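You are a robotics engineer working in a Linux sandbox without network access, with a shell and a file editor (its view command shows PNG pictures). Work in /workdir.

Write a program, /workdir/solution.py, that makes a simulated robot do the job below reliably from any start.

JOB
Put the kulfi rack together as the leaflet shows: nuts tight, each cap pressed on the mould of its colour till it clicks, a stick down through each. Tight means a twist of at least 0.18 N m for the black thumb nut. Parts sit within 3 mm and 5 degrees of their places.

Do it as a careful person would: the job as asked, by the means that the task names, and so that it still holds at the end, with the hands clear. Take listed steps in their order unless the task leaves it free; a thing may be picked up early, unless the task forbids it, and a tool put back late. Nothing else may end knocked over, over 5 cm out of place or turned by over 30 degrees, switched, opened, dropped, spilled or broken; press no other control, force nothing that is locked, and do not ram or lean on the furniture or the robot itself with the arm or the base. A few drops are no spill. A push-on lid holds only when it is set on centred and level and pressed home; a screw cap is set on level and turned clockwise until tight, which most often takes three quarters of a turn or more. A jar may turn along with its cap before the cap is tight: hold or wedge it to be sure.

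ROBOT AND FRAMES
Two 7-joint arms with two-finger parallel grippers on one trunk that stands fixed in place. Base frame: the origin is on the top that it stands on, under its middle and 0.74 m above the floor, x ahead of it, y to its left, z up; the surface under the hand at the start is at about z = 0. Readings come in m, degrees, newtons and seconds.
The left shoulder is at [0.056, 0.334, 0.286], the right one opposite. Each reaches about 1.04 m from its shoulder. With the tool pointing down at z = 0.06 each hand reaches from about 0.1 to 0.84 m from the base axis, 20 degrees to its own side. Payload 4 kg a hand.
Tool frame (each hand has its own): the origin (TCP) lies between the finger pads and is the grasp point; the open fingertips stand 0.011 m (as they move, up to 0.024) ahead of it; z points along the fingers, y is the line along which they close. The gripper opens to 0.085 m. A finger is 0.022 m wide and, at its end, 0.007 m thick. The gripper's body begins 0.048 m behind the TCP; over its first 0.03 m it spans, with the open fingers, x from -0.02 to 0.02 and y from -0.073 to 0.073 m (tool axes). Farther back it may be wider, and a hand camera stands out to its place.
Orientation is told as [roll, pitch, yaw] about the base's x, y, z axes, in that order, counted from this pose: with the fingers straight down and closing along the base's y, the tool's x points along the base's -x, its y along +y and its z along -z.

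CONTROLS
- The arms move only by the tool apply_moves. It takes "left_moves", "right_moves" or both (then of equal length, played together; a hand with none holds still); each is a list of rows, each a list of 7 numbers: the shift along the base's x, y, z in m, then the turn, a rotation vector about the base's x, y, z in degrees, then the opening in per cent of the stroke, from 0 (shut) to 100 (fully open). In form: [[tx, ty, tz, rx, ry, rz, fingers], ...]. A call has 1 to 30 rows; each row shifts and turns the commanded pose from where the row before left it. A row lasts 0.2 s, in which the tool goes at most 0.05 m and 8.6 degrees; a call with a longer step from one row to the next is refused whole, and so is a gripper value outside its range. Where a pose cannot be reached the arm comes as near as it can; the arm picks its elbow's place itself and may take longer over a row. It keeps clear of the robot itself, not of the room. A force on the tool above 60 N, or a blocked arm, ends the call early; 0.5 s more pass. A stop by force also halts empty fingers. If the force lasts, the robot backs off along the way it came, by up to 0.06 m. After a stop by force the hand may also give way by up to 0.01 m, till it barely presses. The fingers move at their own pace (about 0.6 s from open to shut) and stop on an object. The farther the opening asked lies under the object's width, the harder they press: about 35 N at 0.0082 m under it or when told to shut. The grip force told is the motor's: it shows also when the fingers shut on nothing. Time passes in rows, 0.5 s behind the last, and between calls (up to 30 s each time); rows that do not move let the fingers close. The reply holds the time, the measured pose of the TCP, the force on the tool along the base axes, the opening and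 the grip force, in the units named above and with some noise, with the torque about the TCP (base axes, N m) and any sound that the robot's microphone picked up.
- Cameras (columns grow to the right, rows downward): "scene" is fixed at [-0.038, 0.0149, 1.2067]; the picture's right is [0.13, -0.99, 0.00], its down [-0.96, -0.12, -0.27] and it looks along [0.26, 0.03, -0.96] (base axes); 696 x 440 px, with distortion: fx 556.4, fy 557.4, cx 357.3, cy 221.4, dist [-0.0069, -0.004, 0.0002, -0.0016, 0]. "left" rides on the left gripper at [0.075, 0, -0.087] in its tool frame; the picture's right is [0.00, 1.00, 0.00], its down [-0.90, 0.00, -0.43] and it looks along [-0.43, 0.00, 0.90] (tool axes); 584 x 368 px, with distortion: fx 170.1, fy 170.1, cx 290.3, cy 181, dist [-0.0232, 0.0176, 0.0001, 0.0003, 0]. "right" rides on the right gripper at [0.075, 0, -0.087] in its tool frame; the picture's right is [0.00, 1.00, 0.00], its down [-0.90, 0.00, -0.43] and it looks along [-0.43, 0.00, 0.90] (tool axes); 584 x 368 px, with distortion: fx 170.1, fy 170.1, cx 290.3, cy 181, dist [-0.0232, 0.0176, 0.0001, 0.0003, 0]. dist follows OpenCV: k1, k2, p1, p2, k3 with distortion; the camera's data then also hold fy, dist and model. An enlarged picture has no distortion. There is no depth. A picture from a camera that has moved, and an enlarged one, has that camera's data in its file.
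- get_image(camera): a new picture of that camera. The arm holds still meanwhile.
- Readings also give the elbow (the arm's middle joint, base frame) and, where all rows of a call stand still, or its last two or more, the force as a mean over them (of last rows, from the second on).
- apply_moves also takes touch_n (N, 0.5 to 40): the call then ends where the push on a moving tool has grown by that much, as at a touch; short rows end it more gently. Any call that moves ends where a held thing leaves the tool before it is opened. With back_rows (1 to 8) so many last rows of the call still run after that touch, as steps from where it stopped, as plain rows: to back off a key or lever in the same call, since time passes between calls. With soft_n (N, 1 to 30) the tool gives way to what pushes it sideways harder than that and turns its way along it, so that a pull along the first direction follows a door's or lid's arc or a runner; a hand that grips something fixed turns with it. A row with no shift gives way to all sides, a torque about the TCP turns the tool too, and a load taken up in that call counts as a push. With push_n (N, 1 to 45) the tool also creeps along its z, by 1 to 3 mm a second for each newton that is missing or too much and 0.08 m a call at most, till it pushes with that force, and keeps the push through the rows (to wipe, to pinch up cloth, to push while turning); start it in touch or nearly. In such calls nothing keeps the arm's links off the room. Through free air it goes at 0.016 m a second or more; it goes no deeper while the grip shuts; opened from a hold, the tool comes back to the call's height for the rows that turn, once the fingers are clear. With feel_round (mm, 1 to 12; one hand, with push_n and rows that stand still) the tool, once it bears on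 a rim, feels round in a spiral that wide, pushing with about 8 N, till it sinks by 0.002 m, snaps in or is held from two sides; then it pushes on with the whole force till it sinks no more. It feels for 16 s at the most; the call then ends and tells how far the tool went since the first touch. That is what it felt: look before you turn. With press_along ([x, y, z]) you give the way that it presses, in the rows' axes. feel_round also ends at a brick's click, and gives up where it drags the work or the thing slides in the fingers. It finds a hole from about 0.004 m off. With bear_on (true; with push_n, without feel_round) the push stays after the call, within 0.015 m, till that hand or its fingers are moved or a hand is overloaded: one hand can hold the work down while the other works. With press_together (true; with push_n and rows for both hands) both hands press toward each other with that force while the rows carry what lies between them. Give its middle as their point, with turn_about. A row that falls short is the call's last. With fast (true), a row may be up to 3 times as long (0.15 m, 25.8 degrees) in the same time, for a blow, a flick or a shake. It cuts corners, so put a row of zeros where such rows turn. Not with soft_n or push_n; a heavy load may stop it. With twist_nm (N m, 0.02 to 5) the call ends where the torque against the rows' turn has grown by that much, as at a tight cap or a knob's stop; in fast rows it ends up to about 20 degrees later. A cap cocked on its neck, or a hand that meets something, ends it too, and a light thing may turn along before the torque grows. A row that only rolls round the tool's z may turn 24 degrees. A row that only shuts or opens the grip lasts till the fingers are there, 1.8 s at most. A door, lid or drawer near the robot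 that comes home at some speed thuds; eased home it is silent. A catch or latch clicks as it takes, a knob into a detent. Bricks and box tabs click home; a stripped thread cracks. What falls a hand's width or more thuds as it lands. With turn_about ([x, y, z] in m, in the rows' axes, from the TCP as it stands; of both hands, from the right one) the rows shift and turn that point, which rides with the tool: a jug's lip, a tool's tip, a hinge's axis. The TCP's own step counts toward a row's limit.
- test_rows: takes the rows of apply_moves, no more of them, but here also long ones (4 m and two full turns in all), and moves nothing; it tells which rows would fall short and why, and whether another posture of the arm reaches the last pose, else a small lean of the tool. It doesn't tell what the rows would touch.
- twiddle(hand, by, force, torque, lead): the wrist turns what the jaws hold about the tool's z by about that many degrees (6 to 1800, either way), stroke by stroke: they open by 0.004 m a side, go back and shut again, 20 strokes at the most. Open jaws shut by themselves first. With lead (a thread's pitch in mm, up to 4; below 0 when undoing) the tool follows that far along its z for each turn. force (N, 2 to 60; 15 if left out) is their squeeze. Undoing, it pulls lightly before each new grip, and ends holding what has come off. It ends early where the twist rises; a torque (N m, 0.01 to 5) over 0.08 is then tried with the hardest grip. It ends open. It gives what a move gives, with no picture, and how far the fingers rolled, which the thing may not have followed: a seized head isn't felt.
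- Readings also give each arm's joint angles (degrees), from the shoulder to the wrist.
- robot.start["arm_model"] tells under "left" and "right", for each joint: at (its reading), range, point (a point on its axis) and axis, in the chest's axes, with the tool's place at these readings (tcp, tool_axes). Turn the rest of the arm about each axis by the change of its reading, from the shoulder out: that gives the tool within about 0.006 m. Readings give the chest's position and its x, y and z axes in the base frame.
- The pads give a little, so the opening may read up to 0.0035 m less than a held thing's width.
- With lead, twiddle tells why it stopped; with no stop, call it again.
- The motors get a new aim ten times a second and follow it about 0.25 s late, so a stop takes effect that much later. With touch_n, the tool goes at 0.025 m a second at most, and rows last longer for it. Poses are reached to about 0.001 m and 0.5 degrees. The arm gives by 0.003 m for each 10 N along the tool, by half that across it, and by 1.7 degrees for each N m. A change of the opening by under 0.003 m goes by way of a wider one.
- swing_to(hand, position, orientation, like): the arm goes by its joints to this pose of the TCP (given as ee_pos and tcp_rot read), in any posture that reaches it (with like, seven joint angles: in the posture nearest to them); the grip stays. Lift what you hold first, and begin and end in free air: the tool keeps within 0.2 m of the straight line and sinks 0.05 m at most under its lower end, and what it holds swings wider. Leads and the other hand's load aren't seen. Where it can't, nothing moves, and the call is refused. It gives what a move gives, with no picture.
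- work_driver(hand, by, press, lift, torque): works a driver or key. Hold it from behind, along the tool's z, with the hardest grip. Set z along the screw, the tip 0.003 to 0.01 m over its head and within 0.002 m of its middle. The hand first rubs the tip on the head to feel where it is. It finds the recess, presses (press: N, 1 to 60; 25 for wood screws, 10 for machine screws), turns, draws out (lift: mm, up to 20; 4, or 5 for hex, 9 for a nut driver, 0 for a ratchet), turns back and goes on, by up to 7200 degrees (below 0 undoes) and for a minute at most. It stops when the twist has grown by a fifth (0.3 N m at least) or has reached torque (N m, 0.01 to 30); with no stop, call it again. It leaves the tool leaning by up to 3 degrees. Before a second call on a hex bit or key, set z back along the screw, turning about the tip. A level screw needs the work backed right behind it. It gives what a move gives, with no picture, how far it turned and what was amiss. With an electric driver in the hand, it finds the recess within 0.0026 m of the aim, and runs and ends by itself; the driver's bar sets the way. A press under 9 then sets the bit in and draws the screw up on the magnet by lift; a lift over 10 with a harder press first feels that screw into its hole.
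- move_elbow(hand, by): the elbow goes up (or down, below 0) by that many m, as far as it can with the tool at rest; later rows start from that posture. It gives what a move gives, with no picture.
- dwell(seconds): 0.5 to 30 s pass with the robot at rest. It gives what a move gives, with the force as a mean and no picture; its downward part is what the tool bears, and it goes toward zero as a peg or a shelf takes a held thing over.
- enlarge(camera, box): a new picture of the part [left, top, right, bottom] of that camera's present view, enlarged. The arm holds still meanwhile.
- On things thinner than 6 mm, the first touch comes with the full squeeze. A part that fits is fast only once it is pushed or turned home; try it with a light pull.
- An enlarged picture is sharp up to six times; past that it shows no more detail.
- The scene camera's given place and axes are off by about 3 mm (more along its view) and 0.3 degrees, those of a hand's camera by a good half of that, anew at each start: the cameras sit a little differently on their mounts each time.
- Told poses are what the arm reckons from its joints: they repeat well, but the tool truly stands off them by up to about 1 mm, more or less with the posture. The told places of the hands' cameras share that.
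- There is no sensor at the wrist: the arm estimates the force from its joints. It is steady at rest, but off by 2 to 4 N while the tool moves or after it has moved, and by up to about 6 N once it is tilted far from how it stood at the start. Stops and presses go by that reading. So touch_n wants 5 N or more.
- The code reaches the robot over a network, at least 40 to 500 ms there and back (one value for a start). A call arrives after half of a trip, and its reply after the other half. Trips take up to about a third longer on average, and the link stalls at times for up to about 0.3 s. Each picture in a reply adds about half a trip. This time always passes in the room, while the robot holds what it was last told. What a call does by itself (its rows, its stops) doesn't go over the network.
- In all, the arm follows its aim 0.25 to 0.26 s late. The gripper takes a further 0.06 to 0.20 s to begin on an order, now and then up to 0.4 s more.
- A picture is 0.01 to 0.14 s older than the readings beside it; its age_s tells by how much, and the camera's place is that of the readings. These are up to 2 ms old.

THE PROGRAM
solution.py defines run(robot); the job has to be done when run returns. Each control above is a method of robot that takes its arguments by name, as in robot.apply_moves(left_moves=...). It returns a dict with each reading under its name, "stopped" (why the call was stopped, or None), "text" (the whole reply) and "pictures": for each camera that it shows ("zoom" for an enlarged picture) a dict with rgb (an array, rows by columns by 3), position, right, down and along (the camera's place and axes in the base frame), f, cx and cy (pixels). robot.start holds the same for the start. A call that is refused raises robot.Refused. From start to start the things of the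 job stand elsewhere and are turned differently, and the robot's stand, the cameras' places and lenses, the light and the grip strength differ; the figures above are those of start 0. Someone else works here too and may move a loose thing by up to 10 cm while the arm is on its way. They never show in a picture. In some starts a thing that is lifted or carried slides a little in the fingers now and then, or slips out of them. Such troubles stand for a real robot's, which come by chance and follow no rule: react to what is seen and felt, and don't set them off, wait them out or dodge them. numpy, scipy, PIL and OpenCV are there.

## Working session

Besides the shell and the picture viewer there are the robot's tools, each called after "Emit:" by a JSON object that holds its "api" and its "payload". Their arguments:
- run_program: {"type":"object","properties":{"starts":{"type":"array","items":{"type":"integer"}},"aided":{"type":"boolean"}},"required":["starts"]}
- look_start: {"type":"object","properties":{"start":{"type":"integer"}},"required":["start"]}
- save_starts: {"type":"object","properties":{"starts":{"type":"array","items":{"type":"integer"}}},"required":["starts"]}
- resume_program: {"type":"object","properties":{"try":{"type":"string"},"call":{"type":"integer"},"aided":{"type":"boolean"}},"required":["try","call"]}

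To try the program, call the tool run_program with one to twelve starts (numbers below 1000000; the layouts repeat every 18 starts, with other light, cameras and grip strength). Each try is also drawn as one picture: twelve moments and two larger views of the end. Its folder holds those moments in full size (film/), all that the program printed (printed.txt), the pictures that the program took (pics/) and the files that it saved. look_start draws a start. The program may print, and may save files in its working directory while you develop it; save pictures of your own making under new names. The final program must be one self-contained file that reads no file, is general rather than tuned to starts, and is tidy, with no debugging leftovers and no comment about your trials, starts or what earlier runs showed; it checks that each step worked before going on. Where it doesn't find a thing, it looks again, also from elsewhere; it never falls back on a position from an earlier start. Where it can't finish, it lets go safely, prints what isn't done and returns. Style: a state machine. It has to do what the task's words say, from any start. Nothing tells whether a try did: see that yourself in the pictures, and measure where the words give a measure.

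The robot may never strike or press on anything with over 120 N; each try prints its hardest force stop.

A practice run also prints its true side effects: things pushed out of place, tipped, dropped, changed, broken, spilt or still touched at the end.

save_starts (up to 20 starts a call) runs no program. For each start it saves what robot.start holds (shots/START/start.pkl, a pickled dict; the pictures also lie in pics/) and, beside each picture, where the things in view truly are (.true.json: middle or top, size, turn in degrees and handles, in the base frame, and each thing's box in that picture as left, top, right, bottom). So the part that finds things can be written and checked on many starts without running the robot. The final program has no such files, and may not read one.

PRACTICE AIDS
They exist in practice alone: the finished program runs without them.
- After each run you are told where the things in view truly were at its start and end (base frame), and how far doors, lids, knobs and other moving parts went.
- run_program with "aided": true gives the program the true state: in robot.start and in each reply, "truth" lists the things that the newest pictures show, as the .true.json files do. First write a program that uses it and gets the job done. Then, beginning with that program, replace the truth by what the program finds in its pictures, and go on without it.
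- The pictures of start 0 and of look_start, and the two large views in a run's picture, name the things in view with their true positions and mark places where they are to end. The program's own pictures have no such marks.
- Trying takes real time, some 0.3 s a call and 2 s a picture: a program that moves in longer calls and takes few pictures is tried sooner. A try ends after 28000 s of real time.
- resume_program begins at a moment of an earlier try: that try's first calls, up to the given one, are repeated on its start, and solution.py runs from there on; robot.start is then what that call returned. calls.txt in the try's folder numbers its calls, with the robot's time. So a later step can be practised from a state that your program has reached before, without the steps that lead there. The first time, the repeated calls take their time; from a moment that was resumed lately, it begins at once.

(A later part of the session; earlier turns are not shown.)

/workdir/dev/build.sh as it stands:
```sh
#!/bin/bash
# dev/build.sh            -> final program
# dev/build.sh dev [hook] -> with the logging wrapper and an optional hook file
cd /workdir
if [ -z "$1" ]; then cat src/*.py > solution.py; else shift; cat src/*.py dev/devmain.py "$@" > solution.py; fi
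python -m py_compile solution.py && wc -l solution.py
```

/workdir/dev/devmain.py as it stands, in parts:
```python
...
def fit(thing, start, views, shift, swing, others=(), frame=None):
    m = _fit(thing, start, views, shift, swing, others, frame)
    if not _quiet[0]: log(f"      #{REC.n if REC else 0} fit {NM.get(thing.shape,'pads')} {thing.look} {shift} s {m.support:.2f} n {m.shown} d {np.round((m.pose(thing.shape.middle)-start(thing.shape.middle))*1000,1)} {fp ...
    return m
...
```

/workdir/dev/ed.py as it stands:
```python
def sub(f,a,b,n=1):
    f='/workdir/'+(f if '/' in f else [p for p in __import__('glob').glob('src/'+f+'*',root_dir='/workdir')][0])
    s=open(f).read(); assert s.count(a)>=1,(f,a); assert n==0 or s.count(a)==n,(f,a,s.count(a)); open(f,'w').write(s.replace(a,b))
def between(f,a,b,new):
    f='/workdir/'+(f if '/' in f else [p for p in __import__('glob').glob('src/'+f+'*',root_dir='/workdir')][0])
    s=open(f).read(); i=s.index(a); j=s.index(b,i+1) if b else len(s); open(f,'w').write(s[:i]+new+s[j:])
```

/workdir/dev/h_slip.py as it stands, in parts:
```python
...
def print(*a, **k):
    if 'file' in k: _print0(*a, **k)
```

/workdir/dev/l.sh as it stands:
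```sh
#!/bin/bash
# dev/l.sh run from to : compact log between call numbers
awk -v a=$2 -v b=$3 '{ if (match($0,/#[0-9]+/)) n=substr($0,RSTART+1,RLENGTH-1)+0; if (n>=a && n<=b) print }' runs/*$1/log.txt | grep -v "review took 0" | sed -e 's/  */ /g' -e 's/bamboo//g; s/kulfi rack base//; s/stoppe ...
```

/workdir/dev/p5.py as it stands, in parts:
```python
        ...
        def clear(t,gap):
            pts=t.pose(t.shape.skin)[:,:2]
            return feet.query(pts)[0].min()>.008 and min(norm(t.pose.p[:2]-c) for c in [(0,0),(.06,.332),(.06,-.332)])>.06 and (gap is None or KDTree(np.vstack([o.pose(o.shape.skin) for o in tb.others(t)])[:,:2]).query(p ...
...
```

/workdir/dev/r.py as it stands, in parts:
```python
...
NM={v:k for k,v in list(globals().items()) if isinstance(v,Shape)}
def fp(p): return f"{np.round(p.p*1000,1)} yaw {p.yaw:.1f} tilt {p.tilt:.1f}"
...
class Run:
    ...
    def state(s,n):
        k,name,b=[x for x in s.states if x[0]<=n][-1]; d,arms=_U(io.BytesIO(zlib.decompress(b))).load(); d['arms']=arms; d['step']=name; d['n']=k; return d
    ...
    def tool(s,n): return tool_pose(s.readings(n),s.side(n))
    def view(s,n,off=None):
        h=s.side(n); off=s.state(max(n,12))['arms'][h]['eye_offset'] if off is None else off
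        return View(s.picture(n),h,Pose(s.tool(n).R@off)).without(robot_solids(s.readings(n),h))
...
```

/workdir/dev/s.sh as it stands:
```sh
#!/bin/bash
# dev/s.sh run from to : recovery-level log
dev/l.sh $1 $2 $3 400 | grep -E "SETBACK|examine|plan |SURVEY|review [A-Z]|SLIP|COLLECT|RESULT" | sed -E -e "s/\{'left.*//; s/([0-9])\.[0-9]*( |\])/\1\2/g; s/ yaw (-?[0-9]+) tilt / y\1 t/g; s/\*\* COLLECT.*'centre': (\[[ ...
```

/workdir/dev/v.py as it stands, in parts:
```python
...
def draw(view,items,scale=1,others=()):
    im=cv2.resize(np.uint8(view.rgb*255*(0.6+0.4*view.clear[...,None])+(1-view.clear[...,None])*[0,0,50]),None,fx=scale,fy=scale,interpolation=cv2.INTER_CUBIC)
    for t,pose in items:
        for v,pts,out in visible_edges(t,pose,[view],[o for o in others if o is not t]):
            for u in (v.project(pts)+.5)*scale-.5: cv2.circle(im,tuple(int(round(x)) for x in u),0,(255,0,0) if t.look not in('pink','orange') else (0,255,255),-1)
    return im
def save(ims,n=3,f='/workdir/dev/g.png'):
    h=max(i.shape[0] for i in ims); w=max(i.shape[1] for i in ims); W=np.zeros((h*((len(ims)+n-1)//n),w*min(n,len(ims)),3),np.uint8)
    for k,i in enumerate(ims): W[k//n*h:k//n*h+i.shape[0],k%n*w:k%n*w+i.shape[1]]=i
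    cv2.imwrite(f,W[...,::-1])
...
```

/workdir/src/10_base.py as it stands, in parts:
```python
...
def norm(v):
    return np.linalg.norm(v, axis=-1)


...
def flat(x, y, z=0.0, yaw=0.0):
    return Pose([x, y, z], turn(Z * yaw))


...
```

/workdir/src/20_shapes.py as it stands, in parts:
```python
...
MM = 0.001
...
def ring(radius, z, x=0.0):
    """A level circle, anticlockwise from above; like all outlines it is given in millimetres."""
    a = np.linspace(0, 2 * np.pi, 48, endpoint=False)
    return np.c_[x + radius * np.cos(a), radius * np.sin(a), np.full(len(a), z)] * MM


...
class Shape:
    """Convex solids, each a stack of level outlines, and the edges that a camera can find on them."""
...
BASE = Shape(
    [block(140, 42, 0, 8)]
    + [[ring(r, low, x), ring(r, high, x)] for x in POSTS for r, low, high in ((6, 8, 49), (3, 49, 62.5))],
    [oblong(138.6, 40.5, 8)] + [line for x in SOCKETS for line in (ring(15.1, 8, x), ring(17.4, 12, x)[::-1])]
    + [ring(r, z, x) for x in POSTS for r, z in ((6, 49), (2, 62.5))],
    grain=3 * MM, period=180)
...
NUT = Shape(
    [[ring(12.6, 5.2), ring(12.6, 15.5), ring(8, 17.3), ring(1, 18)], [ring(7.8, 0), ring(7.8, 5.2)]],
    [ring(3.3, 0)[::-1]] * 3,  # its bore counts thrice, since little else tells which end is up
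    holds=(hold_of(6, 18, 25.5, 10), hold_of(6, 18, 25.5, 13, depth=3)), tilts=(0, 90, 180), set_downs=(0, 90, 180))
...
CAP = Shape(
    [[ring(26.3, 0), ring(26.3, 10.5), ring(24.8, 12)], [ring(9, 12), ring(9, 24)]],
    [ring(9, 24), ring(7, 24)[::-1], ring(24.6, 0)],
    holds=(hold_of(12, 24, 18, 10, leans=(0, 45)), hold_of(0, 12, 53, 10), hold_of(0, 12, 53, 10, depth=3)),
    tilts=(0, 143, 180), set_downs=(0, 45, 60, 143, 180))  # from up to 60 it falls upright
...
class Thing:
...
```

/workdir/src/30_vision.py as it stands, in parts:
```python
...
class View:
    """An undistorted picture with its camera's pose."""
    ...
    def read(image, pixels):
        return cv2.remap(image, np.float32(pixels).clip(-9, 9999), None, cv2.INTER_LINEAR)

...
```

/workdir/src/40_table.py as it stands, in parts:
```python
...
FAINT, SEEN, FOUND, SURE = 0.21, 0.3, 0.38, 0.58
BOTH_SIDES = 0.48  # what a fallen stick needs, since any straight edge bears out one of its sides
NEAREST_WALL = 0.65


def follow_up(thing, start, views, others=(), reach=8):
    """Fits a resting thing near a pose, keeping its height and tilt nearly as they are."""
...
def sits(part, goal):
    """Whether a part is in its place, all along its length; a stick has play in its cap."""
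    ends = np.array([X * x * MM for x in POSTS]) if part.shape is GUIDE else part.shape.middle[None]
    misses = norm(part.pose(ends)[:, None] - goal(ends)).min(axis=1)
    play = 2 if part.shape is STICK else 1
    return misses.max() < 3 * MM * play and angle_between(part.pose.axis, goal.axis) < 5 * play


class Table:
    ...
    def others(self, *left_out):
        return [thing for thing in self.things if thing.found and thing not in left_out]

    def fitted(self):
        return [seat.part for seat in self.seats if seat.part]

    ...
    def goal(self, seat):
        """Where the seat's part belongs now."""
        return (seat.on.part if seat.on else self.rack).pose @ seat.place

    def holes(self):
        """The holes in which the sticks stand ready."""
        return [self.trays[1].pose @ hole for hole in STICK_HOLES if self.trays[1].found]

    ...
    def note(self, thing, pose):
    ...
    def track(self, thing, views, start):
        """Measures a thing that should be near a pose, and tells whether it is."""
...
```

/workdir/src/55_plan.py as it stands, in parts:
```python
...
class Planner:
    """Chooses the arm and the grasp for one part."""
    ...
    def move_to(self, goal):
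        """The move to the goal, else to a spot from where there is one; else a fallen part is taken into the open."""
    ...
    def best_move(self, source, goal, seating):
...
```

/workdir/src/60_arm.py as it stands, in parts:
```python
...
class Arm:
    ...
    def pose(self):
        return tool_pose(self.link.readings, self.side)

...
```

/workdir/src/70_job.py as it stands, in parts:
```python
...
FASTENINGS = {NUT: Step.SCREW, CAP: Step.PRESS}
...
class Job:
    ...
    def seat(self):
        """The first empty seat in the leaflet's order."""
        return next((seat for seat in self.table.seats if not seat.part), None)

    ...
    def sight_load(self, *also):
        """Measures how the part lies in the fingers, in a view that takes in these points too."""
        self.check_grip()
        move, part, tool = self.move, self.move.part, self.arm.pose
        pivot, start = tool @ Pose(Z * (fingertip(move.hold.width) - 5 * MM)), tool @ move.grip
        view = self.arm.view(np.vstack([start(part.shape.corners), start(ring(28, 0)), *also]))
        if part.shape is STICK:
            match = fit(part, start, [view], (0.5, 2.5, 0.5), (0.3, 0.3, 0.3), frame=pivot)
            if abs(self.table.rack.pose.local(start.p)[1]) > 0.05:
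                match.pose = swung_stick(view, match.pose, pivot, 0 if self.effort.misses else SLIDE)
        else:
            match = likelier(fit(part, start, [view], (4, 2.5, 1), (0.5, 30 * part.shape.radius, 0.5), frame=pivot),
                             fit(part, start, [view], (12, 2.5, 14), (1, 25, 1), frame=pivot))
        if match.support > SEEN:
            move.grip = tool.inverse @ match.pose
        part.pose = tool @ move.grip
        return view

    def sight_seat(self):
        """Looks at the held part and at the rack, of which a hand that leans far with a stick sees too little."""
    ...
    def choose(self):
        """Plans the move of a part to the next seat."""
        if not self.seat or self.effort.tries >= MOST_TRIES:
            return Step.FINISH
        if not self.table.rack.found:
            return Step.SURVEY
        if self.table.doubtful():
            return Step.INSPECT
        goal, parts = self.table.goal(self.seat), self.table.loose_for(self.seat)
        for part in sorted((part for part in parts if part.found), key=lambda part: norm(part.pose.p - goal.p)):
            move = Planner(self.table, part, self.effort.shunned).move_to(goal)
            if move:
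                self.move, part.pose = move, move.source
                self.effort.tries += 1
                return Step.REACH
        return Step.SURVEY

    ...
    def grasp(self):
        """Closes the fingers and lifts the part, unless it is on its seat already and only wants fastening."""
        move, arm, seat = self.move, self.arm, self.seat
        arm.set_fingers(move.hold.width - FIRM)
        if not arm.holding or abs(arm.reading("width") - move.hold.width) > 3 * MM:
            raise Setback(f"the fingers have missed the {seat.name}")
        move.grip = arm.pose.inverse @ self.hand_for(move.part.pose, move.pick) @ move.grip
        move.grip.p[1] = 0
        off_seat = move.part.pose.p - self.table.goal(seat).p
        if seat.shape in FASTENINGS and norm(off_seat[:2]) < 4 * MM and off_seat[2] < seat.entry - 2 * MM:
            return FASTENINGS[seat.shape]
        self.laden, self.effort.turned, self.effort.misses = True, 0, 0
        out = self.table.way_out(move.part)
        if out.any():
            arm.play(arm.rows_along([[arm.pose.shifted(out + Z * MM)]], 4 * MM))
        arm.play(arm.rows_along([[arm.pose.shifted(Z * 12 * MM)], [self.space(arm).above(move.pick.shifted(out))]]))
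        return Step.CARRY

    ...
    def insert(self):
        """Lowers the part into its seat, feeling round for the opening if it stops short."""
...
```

View /workdir/dev/g.png

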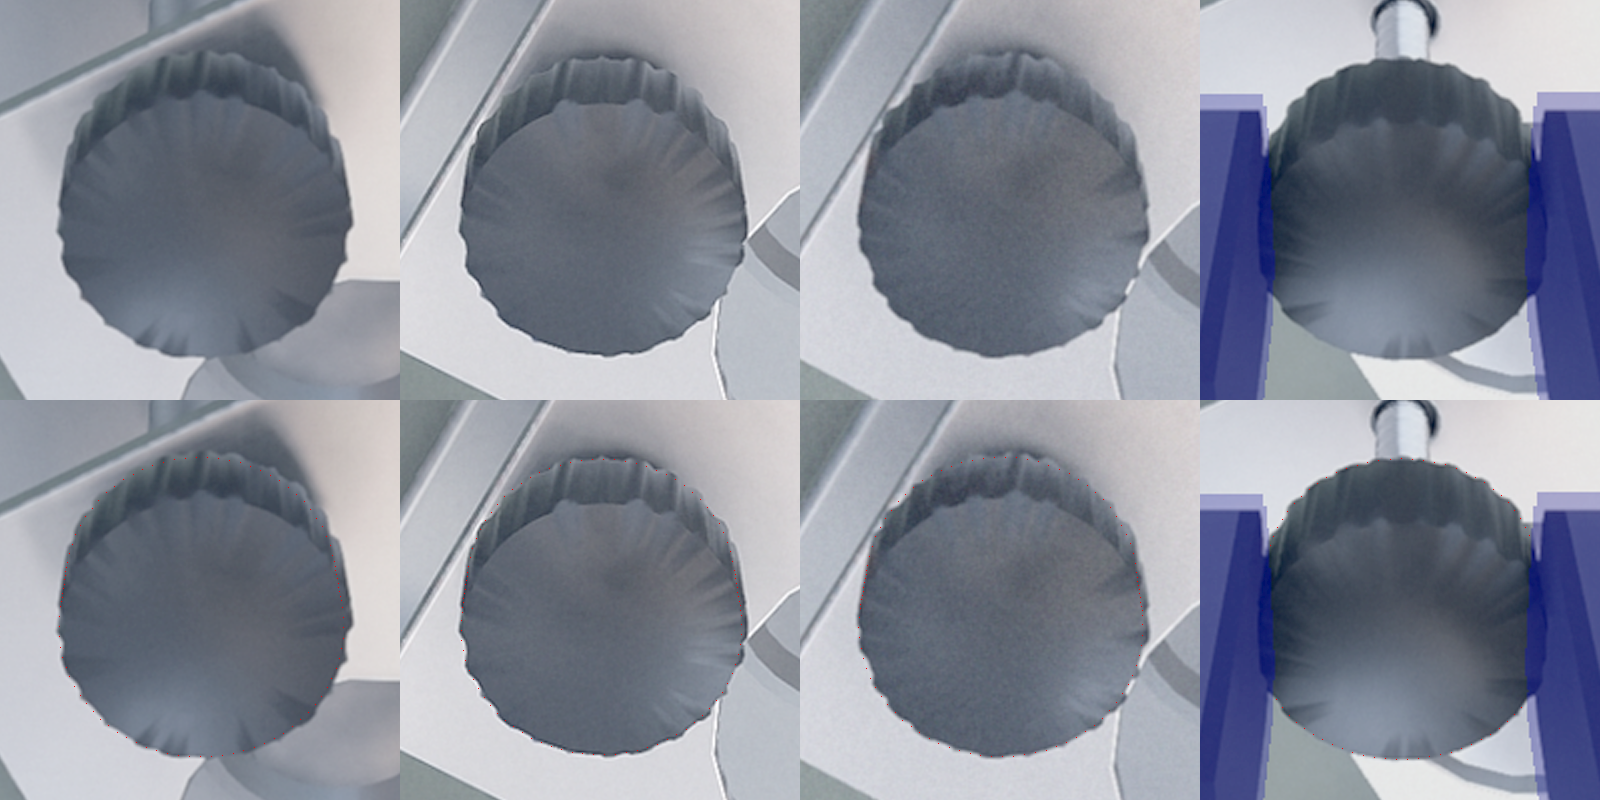

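```bash
cd /workdir && cat > dev/t36.py <<'E'
exec(open('/workdir/dev/r.py').read())
shapes={(r,lo,hi):Shape([[ring(r, lo), ring(r, hi), ring(8, 17.3), ring(1, 18)], [ring(7.8, 0), ring(7.8, 5.2)]],NUT.lines,holds=NUT.holds) for r,lo,hi in ((12.6,5.2,15.5),(12.75,5.2,15.5),(12.8,5.2,15.5),(12.8,5.6,15.5),(12.8,5.2,16))}
out={(k,s):[] for k in shapes for s in('verify','reach')}
for d in sorted(glob.glob('/workdir/runs/03[45]*')):
    try: R=Run(os.path.basename(d))
    except Exception: continue
    for k,name,_ in R.states:
        if name not in('verify','reach'): continue
        st=R.state(k); tb=st['table']; seat=next(s for s in tb.seats if not s.part)
        if seat.shape is not NUT: continue
        if name=='verify':
            v=R.view(k+1); tb.track(tb.rack,[v,R.view(k+2)],tb.rack.pose); g=tb.goal(seat)
        else:
            n=[n for n in R.pic if n>k][1]; v=R.view(n); g=st['move'].part.pose
        for key,sh in shapes.items():
            t=Thing(sh,'black'); a=follow_up(t,g,[v]); b=fit(t,g,[v],(10,10,10),(12,12,12))
            if a.support>.2: out[key,name].append((a.support,b.support,(b.pose(sh.middle)-g(sh.middle))[2]*1e3,norm(b.pose(sh.middle)-g(sh.middle))*1e3))
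for k,v in out.items(): v=np.array(v); print(k,len(v),v.mean(0).round(2),v.std(0).round(2),'max',v[:,3].max().round(1),(v[:,1]-v[:,0]).max().round(2))
E
OMP_NUM_THREADS=1 python dev/t36.py
```

```text
((12.6, 5.2, 15.5), 'verify') 46 [0.53 0.6  2.95 3.27] [0.05 0.05 0.75 0.77] max 5.1 0.16
((12.6, 5.2, 15.5), 'reach') 68 [0.53 0.56 1.24 2.55] [0.05 0.06 1.12 0.96] max 5.4 0.13
((12.75, 5.2, 15.5), 'verify') 46 [0.58 0.61 1.3  1.67] [0.05 0.05 0.78 0.65] max 3.4 0.09
((12.75, 5.2, 15.5), 'reach') 68 [ 0.54  0.56 -0.16  1.91] [0.06 0.06 0.85 0.91] max 4.8 0.09
((12.8, 5.2, 15.5), 'verify') 46 [0.59 0.61 0.74 1.26] [0.05 0.05 0.78 0.55] max 2.6 0.07
((12.8, 5.2, 15.5), 'reach') 68 [ 0.54  0.56 -0.65  2.01] [0.06 0.06 0.89 0.94] max 4.7 0.11
((12.8, 5.6, 15.5), 'verify') 46 [0.6  0.62 0.8  1.27] [0.05 0.05 0.73 0.53] max 2.8 0.08
((12.8, 5.6, 15.5), 'reach') 68 [ 0.55  0.57 -0.54  2.02] [0.06 0.06 0.91 0.91] max 4.7 0.1
((12.8, 5.2, 16), 'verify') 46 [0.59 0.61 0.29 1.1 ] [0.05 0.05 0.77 0.49] max 2.4 0.04
((12.8, 5.2, 16), 'reach') 68 [ 0.53  0.56 -1.08  2.17] [0.06 0.06 0.9  0.98] max 4.8 0.13
```

```bash
cd /workdir && python - <<'E'
import sys; sys.path.insert(0,'dev')
from ed import *
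sub('20','[[ring(12.6, 5.2), ring(12.6, 15.5), ring(8, 17.3), ring(1, 18)], [ring(7.8, 0), ring(7.8, 5.2)]]','[[ring(12.8, 5.5), ring(12.8, 15.5), ring(8, 17.3), ring(1, 18)], [ring(7.8, 0), ring(7.8, 5.5)]]')
sub('40','''    return misses.max() < 3 * MM * play and''','''    return misses.max() < 3 * MM * play + CAMERA_ERROR and''')
sub('40','''NEAREST_WALL = 0.65
''','''CAMERA_ERROR = 1 * MM
NEAREST_WALL = 0.65
''')
E
dev/l.sh 035_start51 40 60 170; cat > dev/t37.py <<'E'
exec(open('/workdir/dev/r.py').read())
ims=[]
for a in sys.argv[1:]:
    run,n=a.split(':'); n=int(n)
    R=Run(run); st=R.state(n); V=[R.view(n-1),R.view(n)]; tb=st['table']; mv=st['move']; mv.part.pose=R.tool(n)@mv.grip
    m=follow_up(tb.rack,tb.rack.pose,V,tb.others(tb.rack)); print(m.support,m.shown,fp(m.pose),[round(follow_up(tb.rack,m.pose,[v],tb.others(tb.rack)).support,2) for v in V])
    ims+=[draw(v,[(tb.rack,m.pose)],1,tb.others(tb.rack)) for v in V]
save(ims,2)
E
python dev/t37.py 035_start51:47 034_start47:47
```

```text
[96s #40] CARRY guide
 #43 move_elbow -> [337.1 -56.6 211.4] yaw -99.2 tilt 149.9 F [1.0, -1.6, -0.3] w 0.0559 g 18.0 q3 -14.9  stop 
[108s #44] AIM guide
 #46 fit GUIDE bright (4, 2.5, 1) s 0.67 n 335 d [-2.6 -0.8 0.4] [240.6 -70.7 109.3] yaw -99.4 tilt 0.2 
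 #46 fit GUIDE bright (12, 2.5, 14) s 0.69 n 336 d [-2.7 -1.1 0.3] [240.6 -71. 109.2] yaw -99.4 tilt 0.2 
 #47 fit BASE bright (8, 8, 3) s 0.30 n 485 d [-0.8 1.1 -0.2] [331.1 -83.5 -0.2] yaw -99.3 tilt 0.0 
 #49 fit GUIDE bright (4, 2.5, 1) s 0.70 n 350 d [-0.4 -0. -0.1] [331. -83.8 108.5] yaw -99.6 tilt 0.1 
 #49 fit GUIDE bright (12, 2.5, 14) s 0.70 n 350 d [-0.4 -0.2 -0.2] [331. -83.9 108.4] yaw -99.6 tilt 0.1 
[111s #49] INSERT guide
 #57  {'touch_n': 7} -> [338.6 -54.8 65.3] yaw -99.1 tilt 149.8 F [-0.9, -0.1, 2.8] w 0.0559 g 18.7 q3 -13.3  stop STOP
[120s #57] RELEASE guide
[122s #59] VERIFY guide
 #60 fit GUIDE bright (8, 8, 3) s 0.69 n 366 d [0.3 0.3 0.2] [331.3 -83.2 49. ] yaw -99.4 tilt 0.0 
 #60 fit GUIDE bright (10, 10, 10) s 0.70 n 366 d [0.3 0.4 0.3] [331.3 -83.1 49.1] yaw -99.4 tilt 0.2 
[122s #60] CHOOSE first nut
 plan 1.8s right cost 1.2 w 0.025500000000000002 pick [ 441.7 -400.8 32.1] yaw 178.8 tilt 180.0 place [351.2 39.9 84.9] yaw -53.2 tilt 180.0 spot None
[122s #60] REACH first nut
0.30984311355701727 410 [331.1 -83.5  -0.2] yaw -99.3 tilt 0.0 [np.float64(0.31), np.float64(0.3)]
0.2763988804830457 506 [ 283.2 -131.6   -0.4] yaw -93.3 tilt 0.0 [np.float64(0.34), np.float64(0.24)]
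```

View /workdir/dev/g.png

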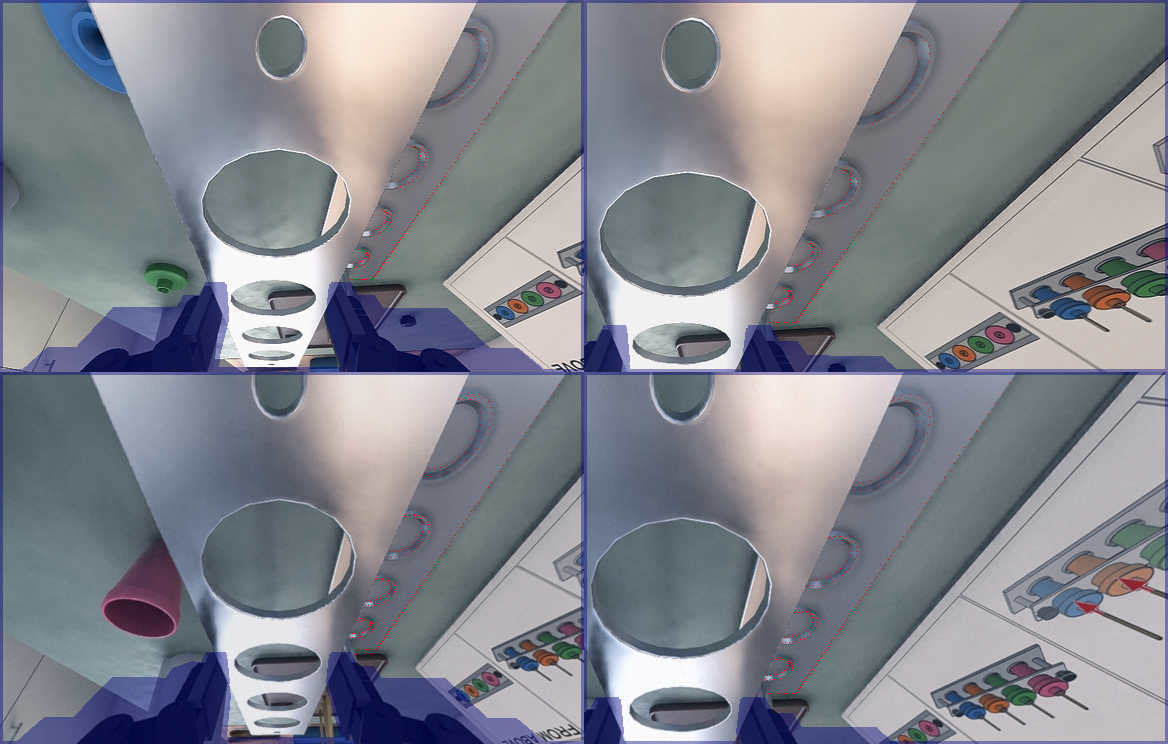

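```bash
cd /workdir && cat > dev/t38.py <<'E'
exec(open('/workdir/dev/r.py').read())
cv2.setNumThreads(1)
old=View.likeness; F=[None]
def lk(s,look):
    if look=='bright' and look not in s.cache: s.cache.clear(); s.cache[look]=F[0](*cv2.split(s.logs))
    return old(s,look)
View.likeness=lk
VAR={'g':lambda r,g,b:g,'r':lambda r,g,b:r,'2r-g':lambda r,g,b:2*r-g,'clip':lambda r,g,b:g-4*np.clip(g-(r+b)/2,0,.12)}
out={}
for d in sorted(glob.glob('/workdir/runs/03[45]*'))+sorted(glob.glob('/workdir/runs/02[89]*')):
    try: R=Run(os.path.basename(d)); R.state(50)
    except Exception: continue
    aims=[k for k,name,_ in R.states if name=='aim']
    for k in aims[:1]+aims[1::4]:
        st=R.state(k); tb=st['table']; mv=st['move']; ns=[n for n in R.pic if n>k][:2]
        nx=[x for x in R.states if x[0]>k][0]
        if nx[1]!='insert': continue
        st2=R.state(nx[0]); mv.part.pose=R.tool(ns[0])@st2['move'].grip
        V=[R.view(n) for n in ns]; ref=None
        for key,f in VAR.items():
            F[0]=f
            for v in V: v.cache.clear()
            m=follow_up(tb.rack,tb.rack.pose,V,tb.others(tb.rack)); ref=ref or m
            b=follow_up(tb.rack,tb.rack.pose@flat(.025,.022,0,10),V,tb.others(tb.rack))
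            out.setdefault((NM[tb.rack.shape],key),[]).append((m.support,b.support,norm(m.pose.p-ref.pose.p)*1e3))
for k,v in sorted(out.items()): v=np.array(v); print(k,len(v),'true',np.percentile(v[:,0],[0,5,25,50]).round(2),'false',np.percentile(v[:,1],[50,95,100]).round(2),'shift',np.percentile(v[:,2],[50,95,100]).round(2))
E
OMP_NUM_THREADS=1 python dev/t38.py
```

```text
('BASE', '2r-g') 31 true [0.37 0.38 0.5  0.67] false [0.09 0.11 0.11] shift [0.01 0.04 0.05]
('BASE', 'clip') 31 true [0.34 0.37 0.5  0.66] false [0.09 0.1  0.1 ] shift [0.   0.05 0.07]
('BASE', 'g') 31 true [0.3  0.32 0.48 0.64] false [0.08 0.1  0.11] shift [0. 0. 0.]
('BASE', 'r') 31 true [0.33 0.36 0.49 0.66] false [0.08 0.11 0.11] shift [0.01 0.02 0.02]
('RACK', '2r-g') 111 true [0.49 0.54 0.6  0.65] false [0.08 0.1  0.13] shift [0.02 0.3  1.4 ]
('RACK', 'clip') 111 true [0.49 0.54 0.6  0.65] false [0.08 0.1  0.13] shift [0.01 0.06 0.85]
('RACK', 'g') 111 true [0.49 0.53 0.59 0.65] false [0.08 0.1  0.13] shift [0. 0. 0.]
('RACK', 'r') 111 true [0.49 0.54 0.6  0.65] false [0.08 0.1  0.13] shift [0.01 0.12 0.85]
```

```bash
cd /workdir && python - <<'E'
import sys; sys.path.insert(0,'dev')
from ed import *
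sub('40','''        if match.support > SEEN:
            self.note(thing, match.pose)
        elif match.shown and thing not in self.fitted():
            thing.found = False
        return match.support > SEEN
''','''        seen = match.support > (FAINT if thing.shape is BASE else SEEN)  # the bare base is dim under the held guide
        if seen:
            self.note(thing, match.pose)
        elif match.shown and thing not in self.fitted():
            thing.found = False
        return seen
''')
E
dev/l.sh 035_start56 105 135 170 | grep -v fit; echo; dev/s.sh 035_start53 440 620; echo; dev/s.sh 035_start49 430 480
```

```text
 #106  {'twist_nm': 0.46} -> [304.5 44.2 88.7] yaw 98.3 tilt 179.9 F [1.8, -3.4, -3.2] w 0.0252 g 17.2 q3 71.1  stop 
 #109  {'twist_nm': 0.46} -> [305.5 44.3 88.8] yaw 98.6 tilt 179.6 F [0.0, 0.6, -4.6] w 0.0252 g 16.9 q3 71.0  stop 
 #112  {'twist_nm': 0.46} -> [304.4 43.2 87.6] yaw 98.2 tilt 179.6 F [-0.2, -3.0, -3.5] w 0.0252 g 16.8 q3 71.6  stop 
 #115  {'twist_nm': 0.46} -> [304.8 43.4 86.6] yaw 98.6 tilt 179.8 F [0.5, -0.1, -3.3] w 0.0252 g 16.7 q3 71.3  stop 
 #118  {'twist_nm': 0.46} -> [304.4 44.3 88.3] yaw 98.3 tilt 179.2 F [-0.3, 0.7, -1.2] w 0.0256 g 16.8 q3 71.9  stop 
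 #121  {'twist_nm': 0.46} -> [304.5 44.9 92.9] yaw 106.7 tilt 179.5 F [1.9, 0.0, 0.6] w 0.0212 g 0.0 q3 67.1  stop stopped in row 9 (right hand): the held thing left the 
 !! SETBACK the right arm was stopped: stopped in row 9 (right hand): the held thing left the tool; the commanded pose is now the measured one {'left': [-63.8, 15.2, 2.2,
[254s #121] RECOVER first nut
 #124 move_elbow -> [305.7 43.9 153.2] yaw 106.7 tilt 179.4 F [1.8, -0.8, 0.6] w 0.0412 g 0.1 q3 20.0  stop 
[260s #125] CHOOSE first nut
[260s #125] INSPECT first nut
 #133 examine 4v lead [306. 44. 65.] 8s mid [304. 46. 64.] tilt 0 
[269s #133] CHOOSE first nut
 plan 1.1s left cost 0.9 w 0.025500000000000002 pick [304.2 46. 86.7] yaw 132.3 tilt 180.0 place [305.5 43.9 85.9] yaw -156.1 tilt 180.0 spot None
[269s #133] REACH first nut

 plan 1.0s right cost 1 w 0 pick [297 -385 119] y-128 t178 place [219 -93 129] y-118 t179 spot None
 !! SETBACK the stick for the pink cap is not in the fingers 
 review STICK  [302 -385 3] y-89 t2 s 0.45
 #471 examine 4v lead [300 -383 69] 13s mid [299 -386 69] tilt 3 
 plan 3.0s right cost 3 w 0 pick [299 -384 118] y112 t177 place [220 -93 129] y-148 t175 spot None
 plan 0.6s right cost 0 w 0 pick [297 -423 119] y146 t178 place [249 -144 129] y-133 t179 spot None
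 plan 0.5s right cost 0 w 0 pick [302 -467 118] y-135 t179 place [276 -192 129] y-147 t179 spot None
 plan 0.3s right cost 0 w 0 pick [297 -507 119] y143 t179 place [307 -242 129] y-163 t179 spot None
 !! SETBACK the stick for the blue cap is not in the fingers 
 review STICK  [298 -507 4] y0 t3 s 0.56
 #584 examine 4v lead [301 -506 69] 13s mid [302 -506 68] tilt 3 
 plan 2.4s right cost 2 w 0 pick [303 -504 117] y179 t177 place [307 -242 129] y166 t179 spot None

 !! SETBACK the right arm was stopped: stopped in row 4 (right hand): the held thing left the tool; the commanded pose is now the measured one 
 review CAP orange [329 -176 8] y-0 t0 s 0.56
 #448 examine 4v lead [329 -177 20] 12s NOTHING
 #456 examine 4v lead [361 -142 65] 13s mid [356 -159 84] tilt 0 
 plan 2.7s left cost 1 w 0 pick [356 -159 110] y115 t180 place [355 -159 108] y114 t179 spot None
 plan 4.3s right cost 3 w 0 pick [189 358 38] y-88 t175 place [353 -218 108] y-155 t174 spot None
```

```bash
cd /workdir && dev/s.sh 035_start57 130 1200 170 | cut -c1-150 | head -70
```

```text
 !! SETBACK the first nut does not sit in its place 
 #144 examine 4v lead [301 342 66] 7s mid [301 341 63] tilt 0 
 plan 36.9s left cost 5 w 0 pick [301 340 85] y-171 t180 place [300 340 83] y-74 t180 spot None
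 !! SETBACK the first nut does not sit in its place 
 #230 examine 4v lead [299 342 65] 5s mid [300 341 63] tilt 0 
 plan 38.1s left cost 7 w 0 pick [300 341 86] y-134 t180 place [299 341 84] y-37 t180 spot None
 !! SETBACK the first nut does not sit in its place 
 #312 examine 4v lead [298 343 66] 7s mid [300 342 63] tilt 0 
 plan 56.1s left cost 11 w 0 pick [300 342 86] y151 t180 place [300 343 85] y-67 t179 spot None
 !! SETBACK the first nut does not sit in its place 
 #388 examine 4v lead [299 343 66] 6s mid [301 342 63] tilt 0 
 plan 45.4s right cost 11 w 0 pick [299 339 86] y-106 t170 place [301 340 86] y-48 t169 spot None
 !! SETBACK the first nut does not sit in its place 
 #485 examine 4v lead [296 342 65] 7s mid [299 342 63] tilt 0 
 plan 58.5s right cost 13 w 0 pick [299 340 86] y-78 t175 place [297 340 85] y-80 t174 spot None
 !! SETBACK the first nut does not sit in its place 
 #594 examine 4v lead [295 343 65] 8s mid [298 342 63] tilt 0 
 plan 68.4s left cost 17 w 0 pick [299 339 86] y122 t170 place [296 344 85] y-110 t170 spot None
 !! SETBACK the first nut does not sit in its place 
 #692 examine 4v lead [298 344 65] 7s mid [298 343 63] tilt 0 
 plan 25.2s right cost 7 w 0 pick [295 341 86] y-144 t170 place [139 57 32] y-105 t170 spot [140 60 0] y-0 t0.0
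 plan 69.2s right cost 17 w 0 pick [296 340 86] y-136 t169 place [299 340 85] y-49 t169 spot None
 !! SETBACK the first nut does not sit in its place 
 #873 examine 4v lead [297 346 66] 8s mid [300 346 63] tilt 0 
 plan 33.0s right cost 10 w 0 pick [301 343 86] y130 t170 place [141 -38 32] y-135 t170 spot [140 -40 0] y-0 t0.0
 !! SETBACK the right arm fell short 
 #952 examine 4v lead [297 342 61] 8s mid [303 343 63] tilt 0 
 plan 72.5s left cost 18 w 0 pick [302 343 86] y93 t180 place [298 345 84] y-173 t179 spot None
 !! SETBACK the left arm was stopped: stopped in row 12 (left hand): the held thing left the tool; the commanded pose is now the measured one 
 review RACK bright [372 266 0] y-41 t0 s 0.72
 review NUT black [279 348 53] y0 t0 s 0.79
 #980 examine 4v lead [279 349 62] 7s mid [279 349 62] tilt 0 
 plan 76.5s left cost 20 w 0 pick [283 351 86] y-152 t160 place [284 351 86] y-156 t160 spot None
 !! SETBACK the left arm was stopped: stopped in row 8 (left hand): the held thing left the tool; the commanded pose is now the measured one 
 #1002 examine 4v lead [279 348 63] 8s mid [278 349 63] tilt 0 
 plan 19.4s right cost 11 w 0 pick [275 348 86] y-165 t170 place [278 137 32] y-120 t170 spot [280 140 0] y-0 t0.0
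 plan 14.7s right cost 11 w 0 pick [275 347 85] y-165 t169 place [278 137 32] y-120 t170 spot [280 140 0] y-0 t0.0
 !! SETBACK the right arm was stopped: stopped in row 3 (right hand): the held thing left the tool; the commanded pose is now the measured one 
 #1135 examine 4v lead [277 348 66] 7s mid [278 349 63] tilt 0 
 plan 16.2s right cost 13 w 0 pick [275 349 86] y7 t170 place [277 140 32] y-0 t170 spot [280 140 0] y-0 t0.0
 plan 17.0s right cost 12 w 0 pick [276 347 87] y30 t175 place [278 139 32] y15 t175 spot [280 140 0] y-0 t0.0
 !! SETBACK the right arm was stopped: stopped in row 3 (right hand): the held thing left the tool; the commanded pose is now the measured one 
 review NUT black [274 346 53] y0 t0 s 0.75
```

```bash
cd /workdir && python - <<'E'
import sys; sys.path.insert(0,'dev')
from ed import *
sub('40','''    def holes(self):
''','''    def wants_fastening(self, seat, part):
        """Whether a nut or a cap is on its seat already, from where it must not be lifted."""
        off = part.pose.p - self.goal(seat).p
        return norm(off[:2]) < {NUT: 8 * MM, CAP: 4 * MM}.get(seat.shape, 0) and abs(off[2]) < seat.entry - 2 * MM

    def holes(self):
''')
sub('70','''        off_seat = move.part.pose.p - self.table.goal(seat).p
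        if seat.shape in FASTENINGS and norm(off_seat[:2]) < 4 * MM and off_seat[2] < seat.entry - 2 * MM:
''','''        if self.table.wants_fastening(seat, move.part):
''')
sub('70','''            move = Planner(self.table, part, self.effort.shunned).move_to(goal)
''','''            planner, stays = Planner(self.table, part, self.effort.shunned), self.table.wants_fastening(self.seat, part)
            move = planner.best_move(part.pose, goal, seating=True) if stays else planner.move_to(goal)
''')
E
cat dev/p2.py dev/p3.py dev/p6.py dev/h_slip.py; grep -h "SETBACK" runs/03[45]*/log.txt runs/02[89]*/log.txt | grep -v "does not go down" | sed -e 's/{.*//; s/stopped in row [0-9]* (.* hand)//; s/; the comm.*//' | sort | uniq -c | sort -rn | head -30
```

```text
# planner on random fallen parts: p2.py kind seed0 n
import sys; A=sys.argv[1:]; sys.argv=sys.argv[:1]
exec(open('/workdir/dev/p1.py').read())
def fp(p): return f"{np.round(p.p*1000)} yaw {p.yaw:.0f} tilt {p.tilt:.0f}"
def case(kind,seed):
    rng=np.random.default_rng(seed); k=int(rng.integers(18)); tb=table_of(k)
    idx=rng.choice([i for i,s in enumerate(tb.seats) if NM[s.shape]==kind])
    for i,seat in enumerate(tb.seats):
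        goal=tb.goal(seat); part=sorted(tb.loose_for(seat),key=lambda p:norm(p.pose.p-goal.p))[0]
        if i==idx: break
        tb.fill(seat,part)
    sh=part.shape; P=np.vstack([MOUNTS.skin]+[t.pose(t.shape.skin) for t in tb.others(part)]); tree=KDTree(P[P[:,2]<.1,:2])
    while 1:
        c=part.pose.p+(goal.p-part.pose.p)*np.clip(rng.uniform(-.3,1.2),0,1)+rng.normal(0,.05,3)
        pose=sh.resting(c[0],c[1],tb.floor(c),rng.uniform(0,360) if not sh.period else part.pose.yaw+rng.normal(0,25),rng.choice(sh.tilts[sh is STICK:]))
        if tree.query(pose(sh.skin)[:,:2])[0].min()>.002 and not tb.rack.spans(c) and not tb.groups[0][0].spans(c) and c[0]>0: break
    part.pose=pose; return k,tb,seat,part
def solve(tb,seat,part):
    s=''; goal=tb.goal(seat)
    for _ in range(5):
        m=Planner(tb,part,[]).move_to(goal)
        if not m: return False,s+' NONE'
        s+=f" {m.side[0]}{m.lean}:{180-m.pick.tilt:.0f}/{180-m.place.tilt:.0f}c{m.cost:.0f}"
        if not m.spot: return True,s
        part.pose=m.spot; s+=f'>t{m.spot.tilt:.0f}'
    return False,s+' LOOP'
def plot(tb,part,pose):
    im=np.full((400,640,3),255,np.uint8); px=lambda P:np.c_[320-P[:,1]*450,370-P[:,0]*450].astype(int)
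    for u in px(np.vstack([MOUNTS.skin]+[t.pose(t.shape.skin) for t in tb.others(part)])): cv2.circle(im,tuple(map(int,u)),0,(90,90,90))
    for u in px(pose(part.shape.skin)): cv2.circle(im,tuple(map(int,u)),1,(255,0,0),-1)
    return im
if __name__=='__main__' and A:
    ims=[]
    for seed in (range(int(A[1]),int(A[1])+int(A[2])) if A[1]!='l' else map(int,A[2:])):
        k,tb,seat,part=case(A[0],seed); t0=time.time(); p0=part.pose; ok,s=solve(tb,seat,part)
        print(A[0],seed,'L',k,np.round(p0(part.shape.middle)[:2]*1e3),f'h{heading(p0.axis):.0f} t{p0.tilt:.0f}',s,f'{time.time()-t0:.0f}s',flush=True)
        if not ok: ims.append(cv2.putText(plot(tb,part,p0),f'{seed} {seat.name}',(5,20),0,.6,(0,0,255)))
    if ims: save(ims[:9],3,f'/workdir/dev/g_{A[0]}.png')
# planner on the recorded drops (cached by t11): p3.py half [idx..]
import sys; B=sys.argv[1:]; sys.argv=sys.argv[:1]
exec(open('/workdir/dev/p2.py').read().split("if __name__=='__main__' and A")[0])
exec(open('/workdir/dev/r.py').read().split('\n',2)[2])
C={**pickle.load(open('/workdir/dev/drops0.pkl','rb')),**pickle.load(open('/workdir/dev/drops1.pkl','rb'))}; R={}; ims=[]
def drop_case(i):
    d,n,p,Rm=C[i]; r=R[d]=R.get(d) or Run(d); st=r.state(n); tb=st['table']; part=st['move'].part; part.pose,part.found=Pose(p,Rm),True
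    for t in tb.others(part,*tb.fitted()):
        if t.shape.holds and (t.pose.tilt>20 or tb.rack.spans(t.middle)): t.found=False
    return tb,next(s for s in tb.seats if not s.part),part
if __name__=='__main__' and B:
  for k,i in enumerate(map(int,B[1:]) if B[1:] else sorted(C)):
    if k%2!=int(B[0]): continue
    tb,seat,part=drop_case(i); p0=part.pose; t0=time.time(); ok,s=solve(tb,seat,part)
    print(i,NM[part.shape],np.round(p0(part.shape.middle)*1e3).astype(int),f't{p0.tilt:.0f}',s,f'{time.time()-t0:.0f}s',flush=True)
    if not ok: ims.append(cv2.putText(plot(tb,part,p0),f'{i} {seat.name}',(5,20),0,.6,(0,0,255)))
  if ims: save(ims[:9],3,f'/workdir/dev/g_{B[0]}.png')
# guide plans for near stands
import sys; C=sys.argv[1:]; sys.argv=sys.argv[:1]
exec(open('/workdir/dev/p5.py').read().split("if __name__=='__main__' and B")[0].replace('''split("if __name__=='__main__' and A")''','''split("if __name__=='__main__' and A")'''))
for dy in map(float,C):
  for k in (0,1,2,3,5,6,7,9,11,13,16,17):
    tb=table_of(k); d=np.array([-.1,dy,0])-stand(tb)
    for t in tb.things: t.pose=t.pose.shifted(d)
    seat=tb.seats[0]; part=tb.loose_for(seat)[0]; p=part.pose.p; ok,s=solve(tb,seat,part); print(dy,k,np.round(p[:2]*1e3),np.round(tb.rack.pose.p[:2]*1e3),s,flush=True)


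# ---- practice: drops every part once, skips the screwing, and gives up single seats
P_SLIP = {GUIDE: .8, NUT: .6, MOULD: .3, CAP: .3, STICK: 1}; COLLECT = False
class S: job = None; step = None; seat = None; when = None; rng = None; fallen = None; results = []
_get = Rec.__getattr__
def _getattr(s, name):
    f = _get(s, name)
    if name != 'apply_moves': return f
    def g(**kw):
        job = S.job
        if job and job.laden and S.when == S.step and len(kw) == 1 and (S.step != 'aim' or S.rng.random() < .6 or job.seat.shape is not STICK):
            (key, rows), = kw.items(); i = int(S.rng.integers(S.step == 'grasp', len(rows))); S.when = None
            wide = 100 * (job.move.hold.width + .012) / STROKE
            f(**{key: rows[:i] + [r[:6] + [wide] for r in (rows + [[0] * 7] * 2)[i:i + 3]]})
            r = dict(f(**{key: [[0] * 6 + rows[0][6:]]})); r['stopped'] = 'the held thing left the tool (practice)'
            S.fallen = job.move.part; S.results.append([job.seat.name, S.step, REC.n]); log('  ** SLIP', job.seat.name, S.step, i, len(rows))
            return r
        return f(**kw)
    return g
Rec.__getattr__ = _getattr
def _fallen(job, part):
    out = []
    for cam in ('scene', job.move.side):
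        T = job.link.call('get_image', camera=cam)['truth']; T = T['things'] if isinstance(T, dict) else T
        for t in T:
            n = t['name']; sh = GUIDE if 'guide' in n else NUT if 'nut' in n else STICK if 'stick' in n else CAP if 'cap' in n else MOULD if 'mould' in n else None
            if sh is part.shape and (sh not in (CAP, MOULD) or part.look in n) and all(norm(o.middle - t['centre']) > .015 for o in job.table.others(part) if o.shape is sh and o.pose.tilt < 10 and (o in job.table.fitted() or o in S.known)):
                out.append(t)
    return min(out, key=lambda t: norm(job.arm.pose.p - t['centre']), default=None)
def HOOK(job, name):
    S.job, S.step = job, name
    if S.rng is None: S.rng = np.random.default_rng(int(job.link.robot.start['pictures']['left']['rgb'].sum()) + SEED)
    if job.seat is not S.seat:
        if S.results and len(S.results[-1]) < 5 and S.seat and S.results[-1][0] == S.seat.name: S.results[-1].append(f'OK@{REC.n}' if S.seat.part else f'FAIL@{REC.n}'); log('  ** RESULT', *S.results[-1])
        S.seat = job.seat
        S.when = S.rng.choice(['grasp', 'carry', 'aim'], p=[.2, .6, .2]) if job.seat and S.rng.random() < P_SLIP[job.seat.shape] else None
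    if name == 'grasp': S.known = job.table.others(job.move.part)
    if name == 'choose' and S.fallen:
        part, S.fallen = S.fallen, None; t = _fallen(job, part); arm = job.arm; ns = []
        S.results[-1].append(t and f"{np.round(np.array(t['centre'])*1e3).astype(int)} t{t.get('tilt')}")
        if t and COLLECT:
            c = np.array(t['centre']); y0 = arm.pose.yaw; done = []
            for yaw in (0, 100, -100, 180, 50, -50):
                R = hand_axes(y0 + yaw); pose = Pose(np.r_[c[:2] + S.rng.normal(0, .02, 2), .21], R); sp = job.space(arm)
                if len(done) < 3 and all(abs(wrap(yaw - d)) > 70 for d in done) and sp.admits(pose, .02) and (legs := sp.route(arm.pose, pose)) is not None:
                    with suppress(Setback):
                        arm.follow(legs); arm.view(); arm.view(c + (part.shape.radius + .03) * np.array([X, -X, Y, -Y])); ns.append(REC.n); done.append(yaw)
        log('  ** COLLECT', ns, t); pickle.dump((REC.n, 'STATE', 'collect', dump_state(job)), REC.f)
    if name == 'screw':
        job.arm.play([job.arm.row((0, 0, 0, 0, 0, -8))] * int(min(job.stroke_arc(), 150) / 8), push_n=5, turn_about=((job.arm.pose @ job.move.grip).p - job.arm.pose.p).tolist())
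        job.release(); job.table.fill(job.seat, job.move.part); job.effort = Effort(); return Step.CHOOSE
    if name == 'survey' and job.effort.surveys == 2 or name == 'choose' and job.effort.tries >= 8: name = 'finish'
    if name == 'finish' and job.seat:
        if job.laden:
            with suppress(Setback): job.put_down_here()
        s = job.seat; job.laden = False; job.effort = Effort()
        gone = [x for x in job.table.seats if not x.part and (x is s or s.shape in (MOULD, CAP) and s.look in x.name or s.shape is GUIDE and x.shape is NUT)]
        job.table.seats = [x for x in job.table.seats if x not in gone]
        return Step.CHOOSE
_print0 = _print
def _print(*a, **k):
    if 'end' not in k:
        for r in S.results: _print0(*r)
        _print0(*a)
SEED = 0
def print(*a, **k):
    if 'file' in k: _print0(*a, **k)
     29   !! SETBACK the left arm was stopped: : the arm was blocked (upper arm on something outside)
     11   !! SETBACK the first nut does not sit in its place 
      6   !! SETBACK the left arm was stopped: : the arm was blocked (forearm on something outside)
      4   !! SETBACK the right arm was stopped: : the held thing left the tool
      3   !! SETBACK the second nut is not where it was expected 
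      3   !! SETBACK the left arm was stopped: : the held thing left the tool
      2   !! SETBACK the stick for the blue cap is not in the fingers 
      2   !! SETBACK the pink mould is not where it was expected 
      2   !! SETBACK the green cap is not where it was expected 
      1   !! SETBACK the stick for the pink cap is not in the fingers 
      1   !! SETBACK the stick for the pink cap does not sit in its place 
      1   !! SETBACK the stick for the orange cap is not in the fingers 
      1   !! SETBACK the stick for the orange cap does not sit in its place 
      1   !! SETBACK the stick for the green cap is not where it was expected 
      1   !! SETBACK the stick for the green cap is not in the fingers 
      1   !! SETBACK the stick for the green cap does not sit in its place 
      1   !! SETBACK the stick for the blue cap does not sit in its place 
      1   !! SETBACK the spot on the table is not free 
      1   !! SETBACK the second nut does not sit in its place 
      1   !! SETBACK the right arm fell short 
      1   !! SETBACK the rack is not where it was expected 
      1   !! SETBACK the orange cap is not where it was expected 
      1   !! SETBACK the orange cap is not in the fingers 
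      1   !! SETBACK the left arm was stopped: : the arm was blocked
      1   !! SETBACK the left arm has no clear way 
      1   !! SETBACK the left arm fell short 
```

```bash
cd /workdir && dev/build.sh dev && OMP_NUM_THREADS=1 python dev/smoke.py 8 | tail -5; OMP_NUM_THREADS=1 python dev/smoke.py 3 0.01 | tail -8
```

```text
2057 solution.py
The kulfi rack is put together.
t 361.39999999998804 calls 480 cpu 28
[222s #241] reach: the right arm was stopped: blocked
[360s #463] aim: the left arm was stopped: blocked
The kulfi rack is put together.
t 370.9999999999875 calls 482 cpu 42
```

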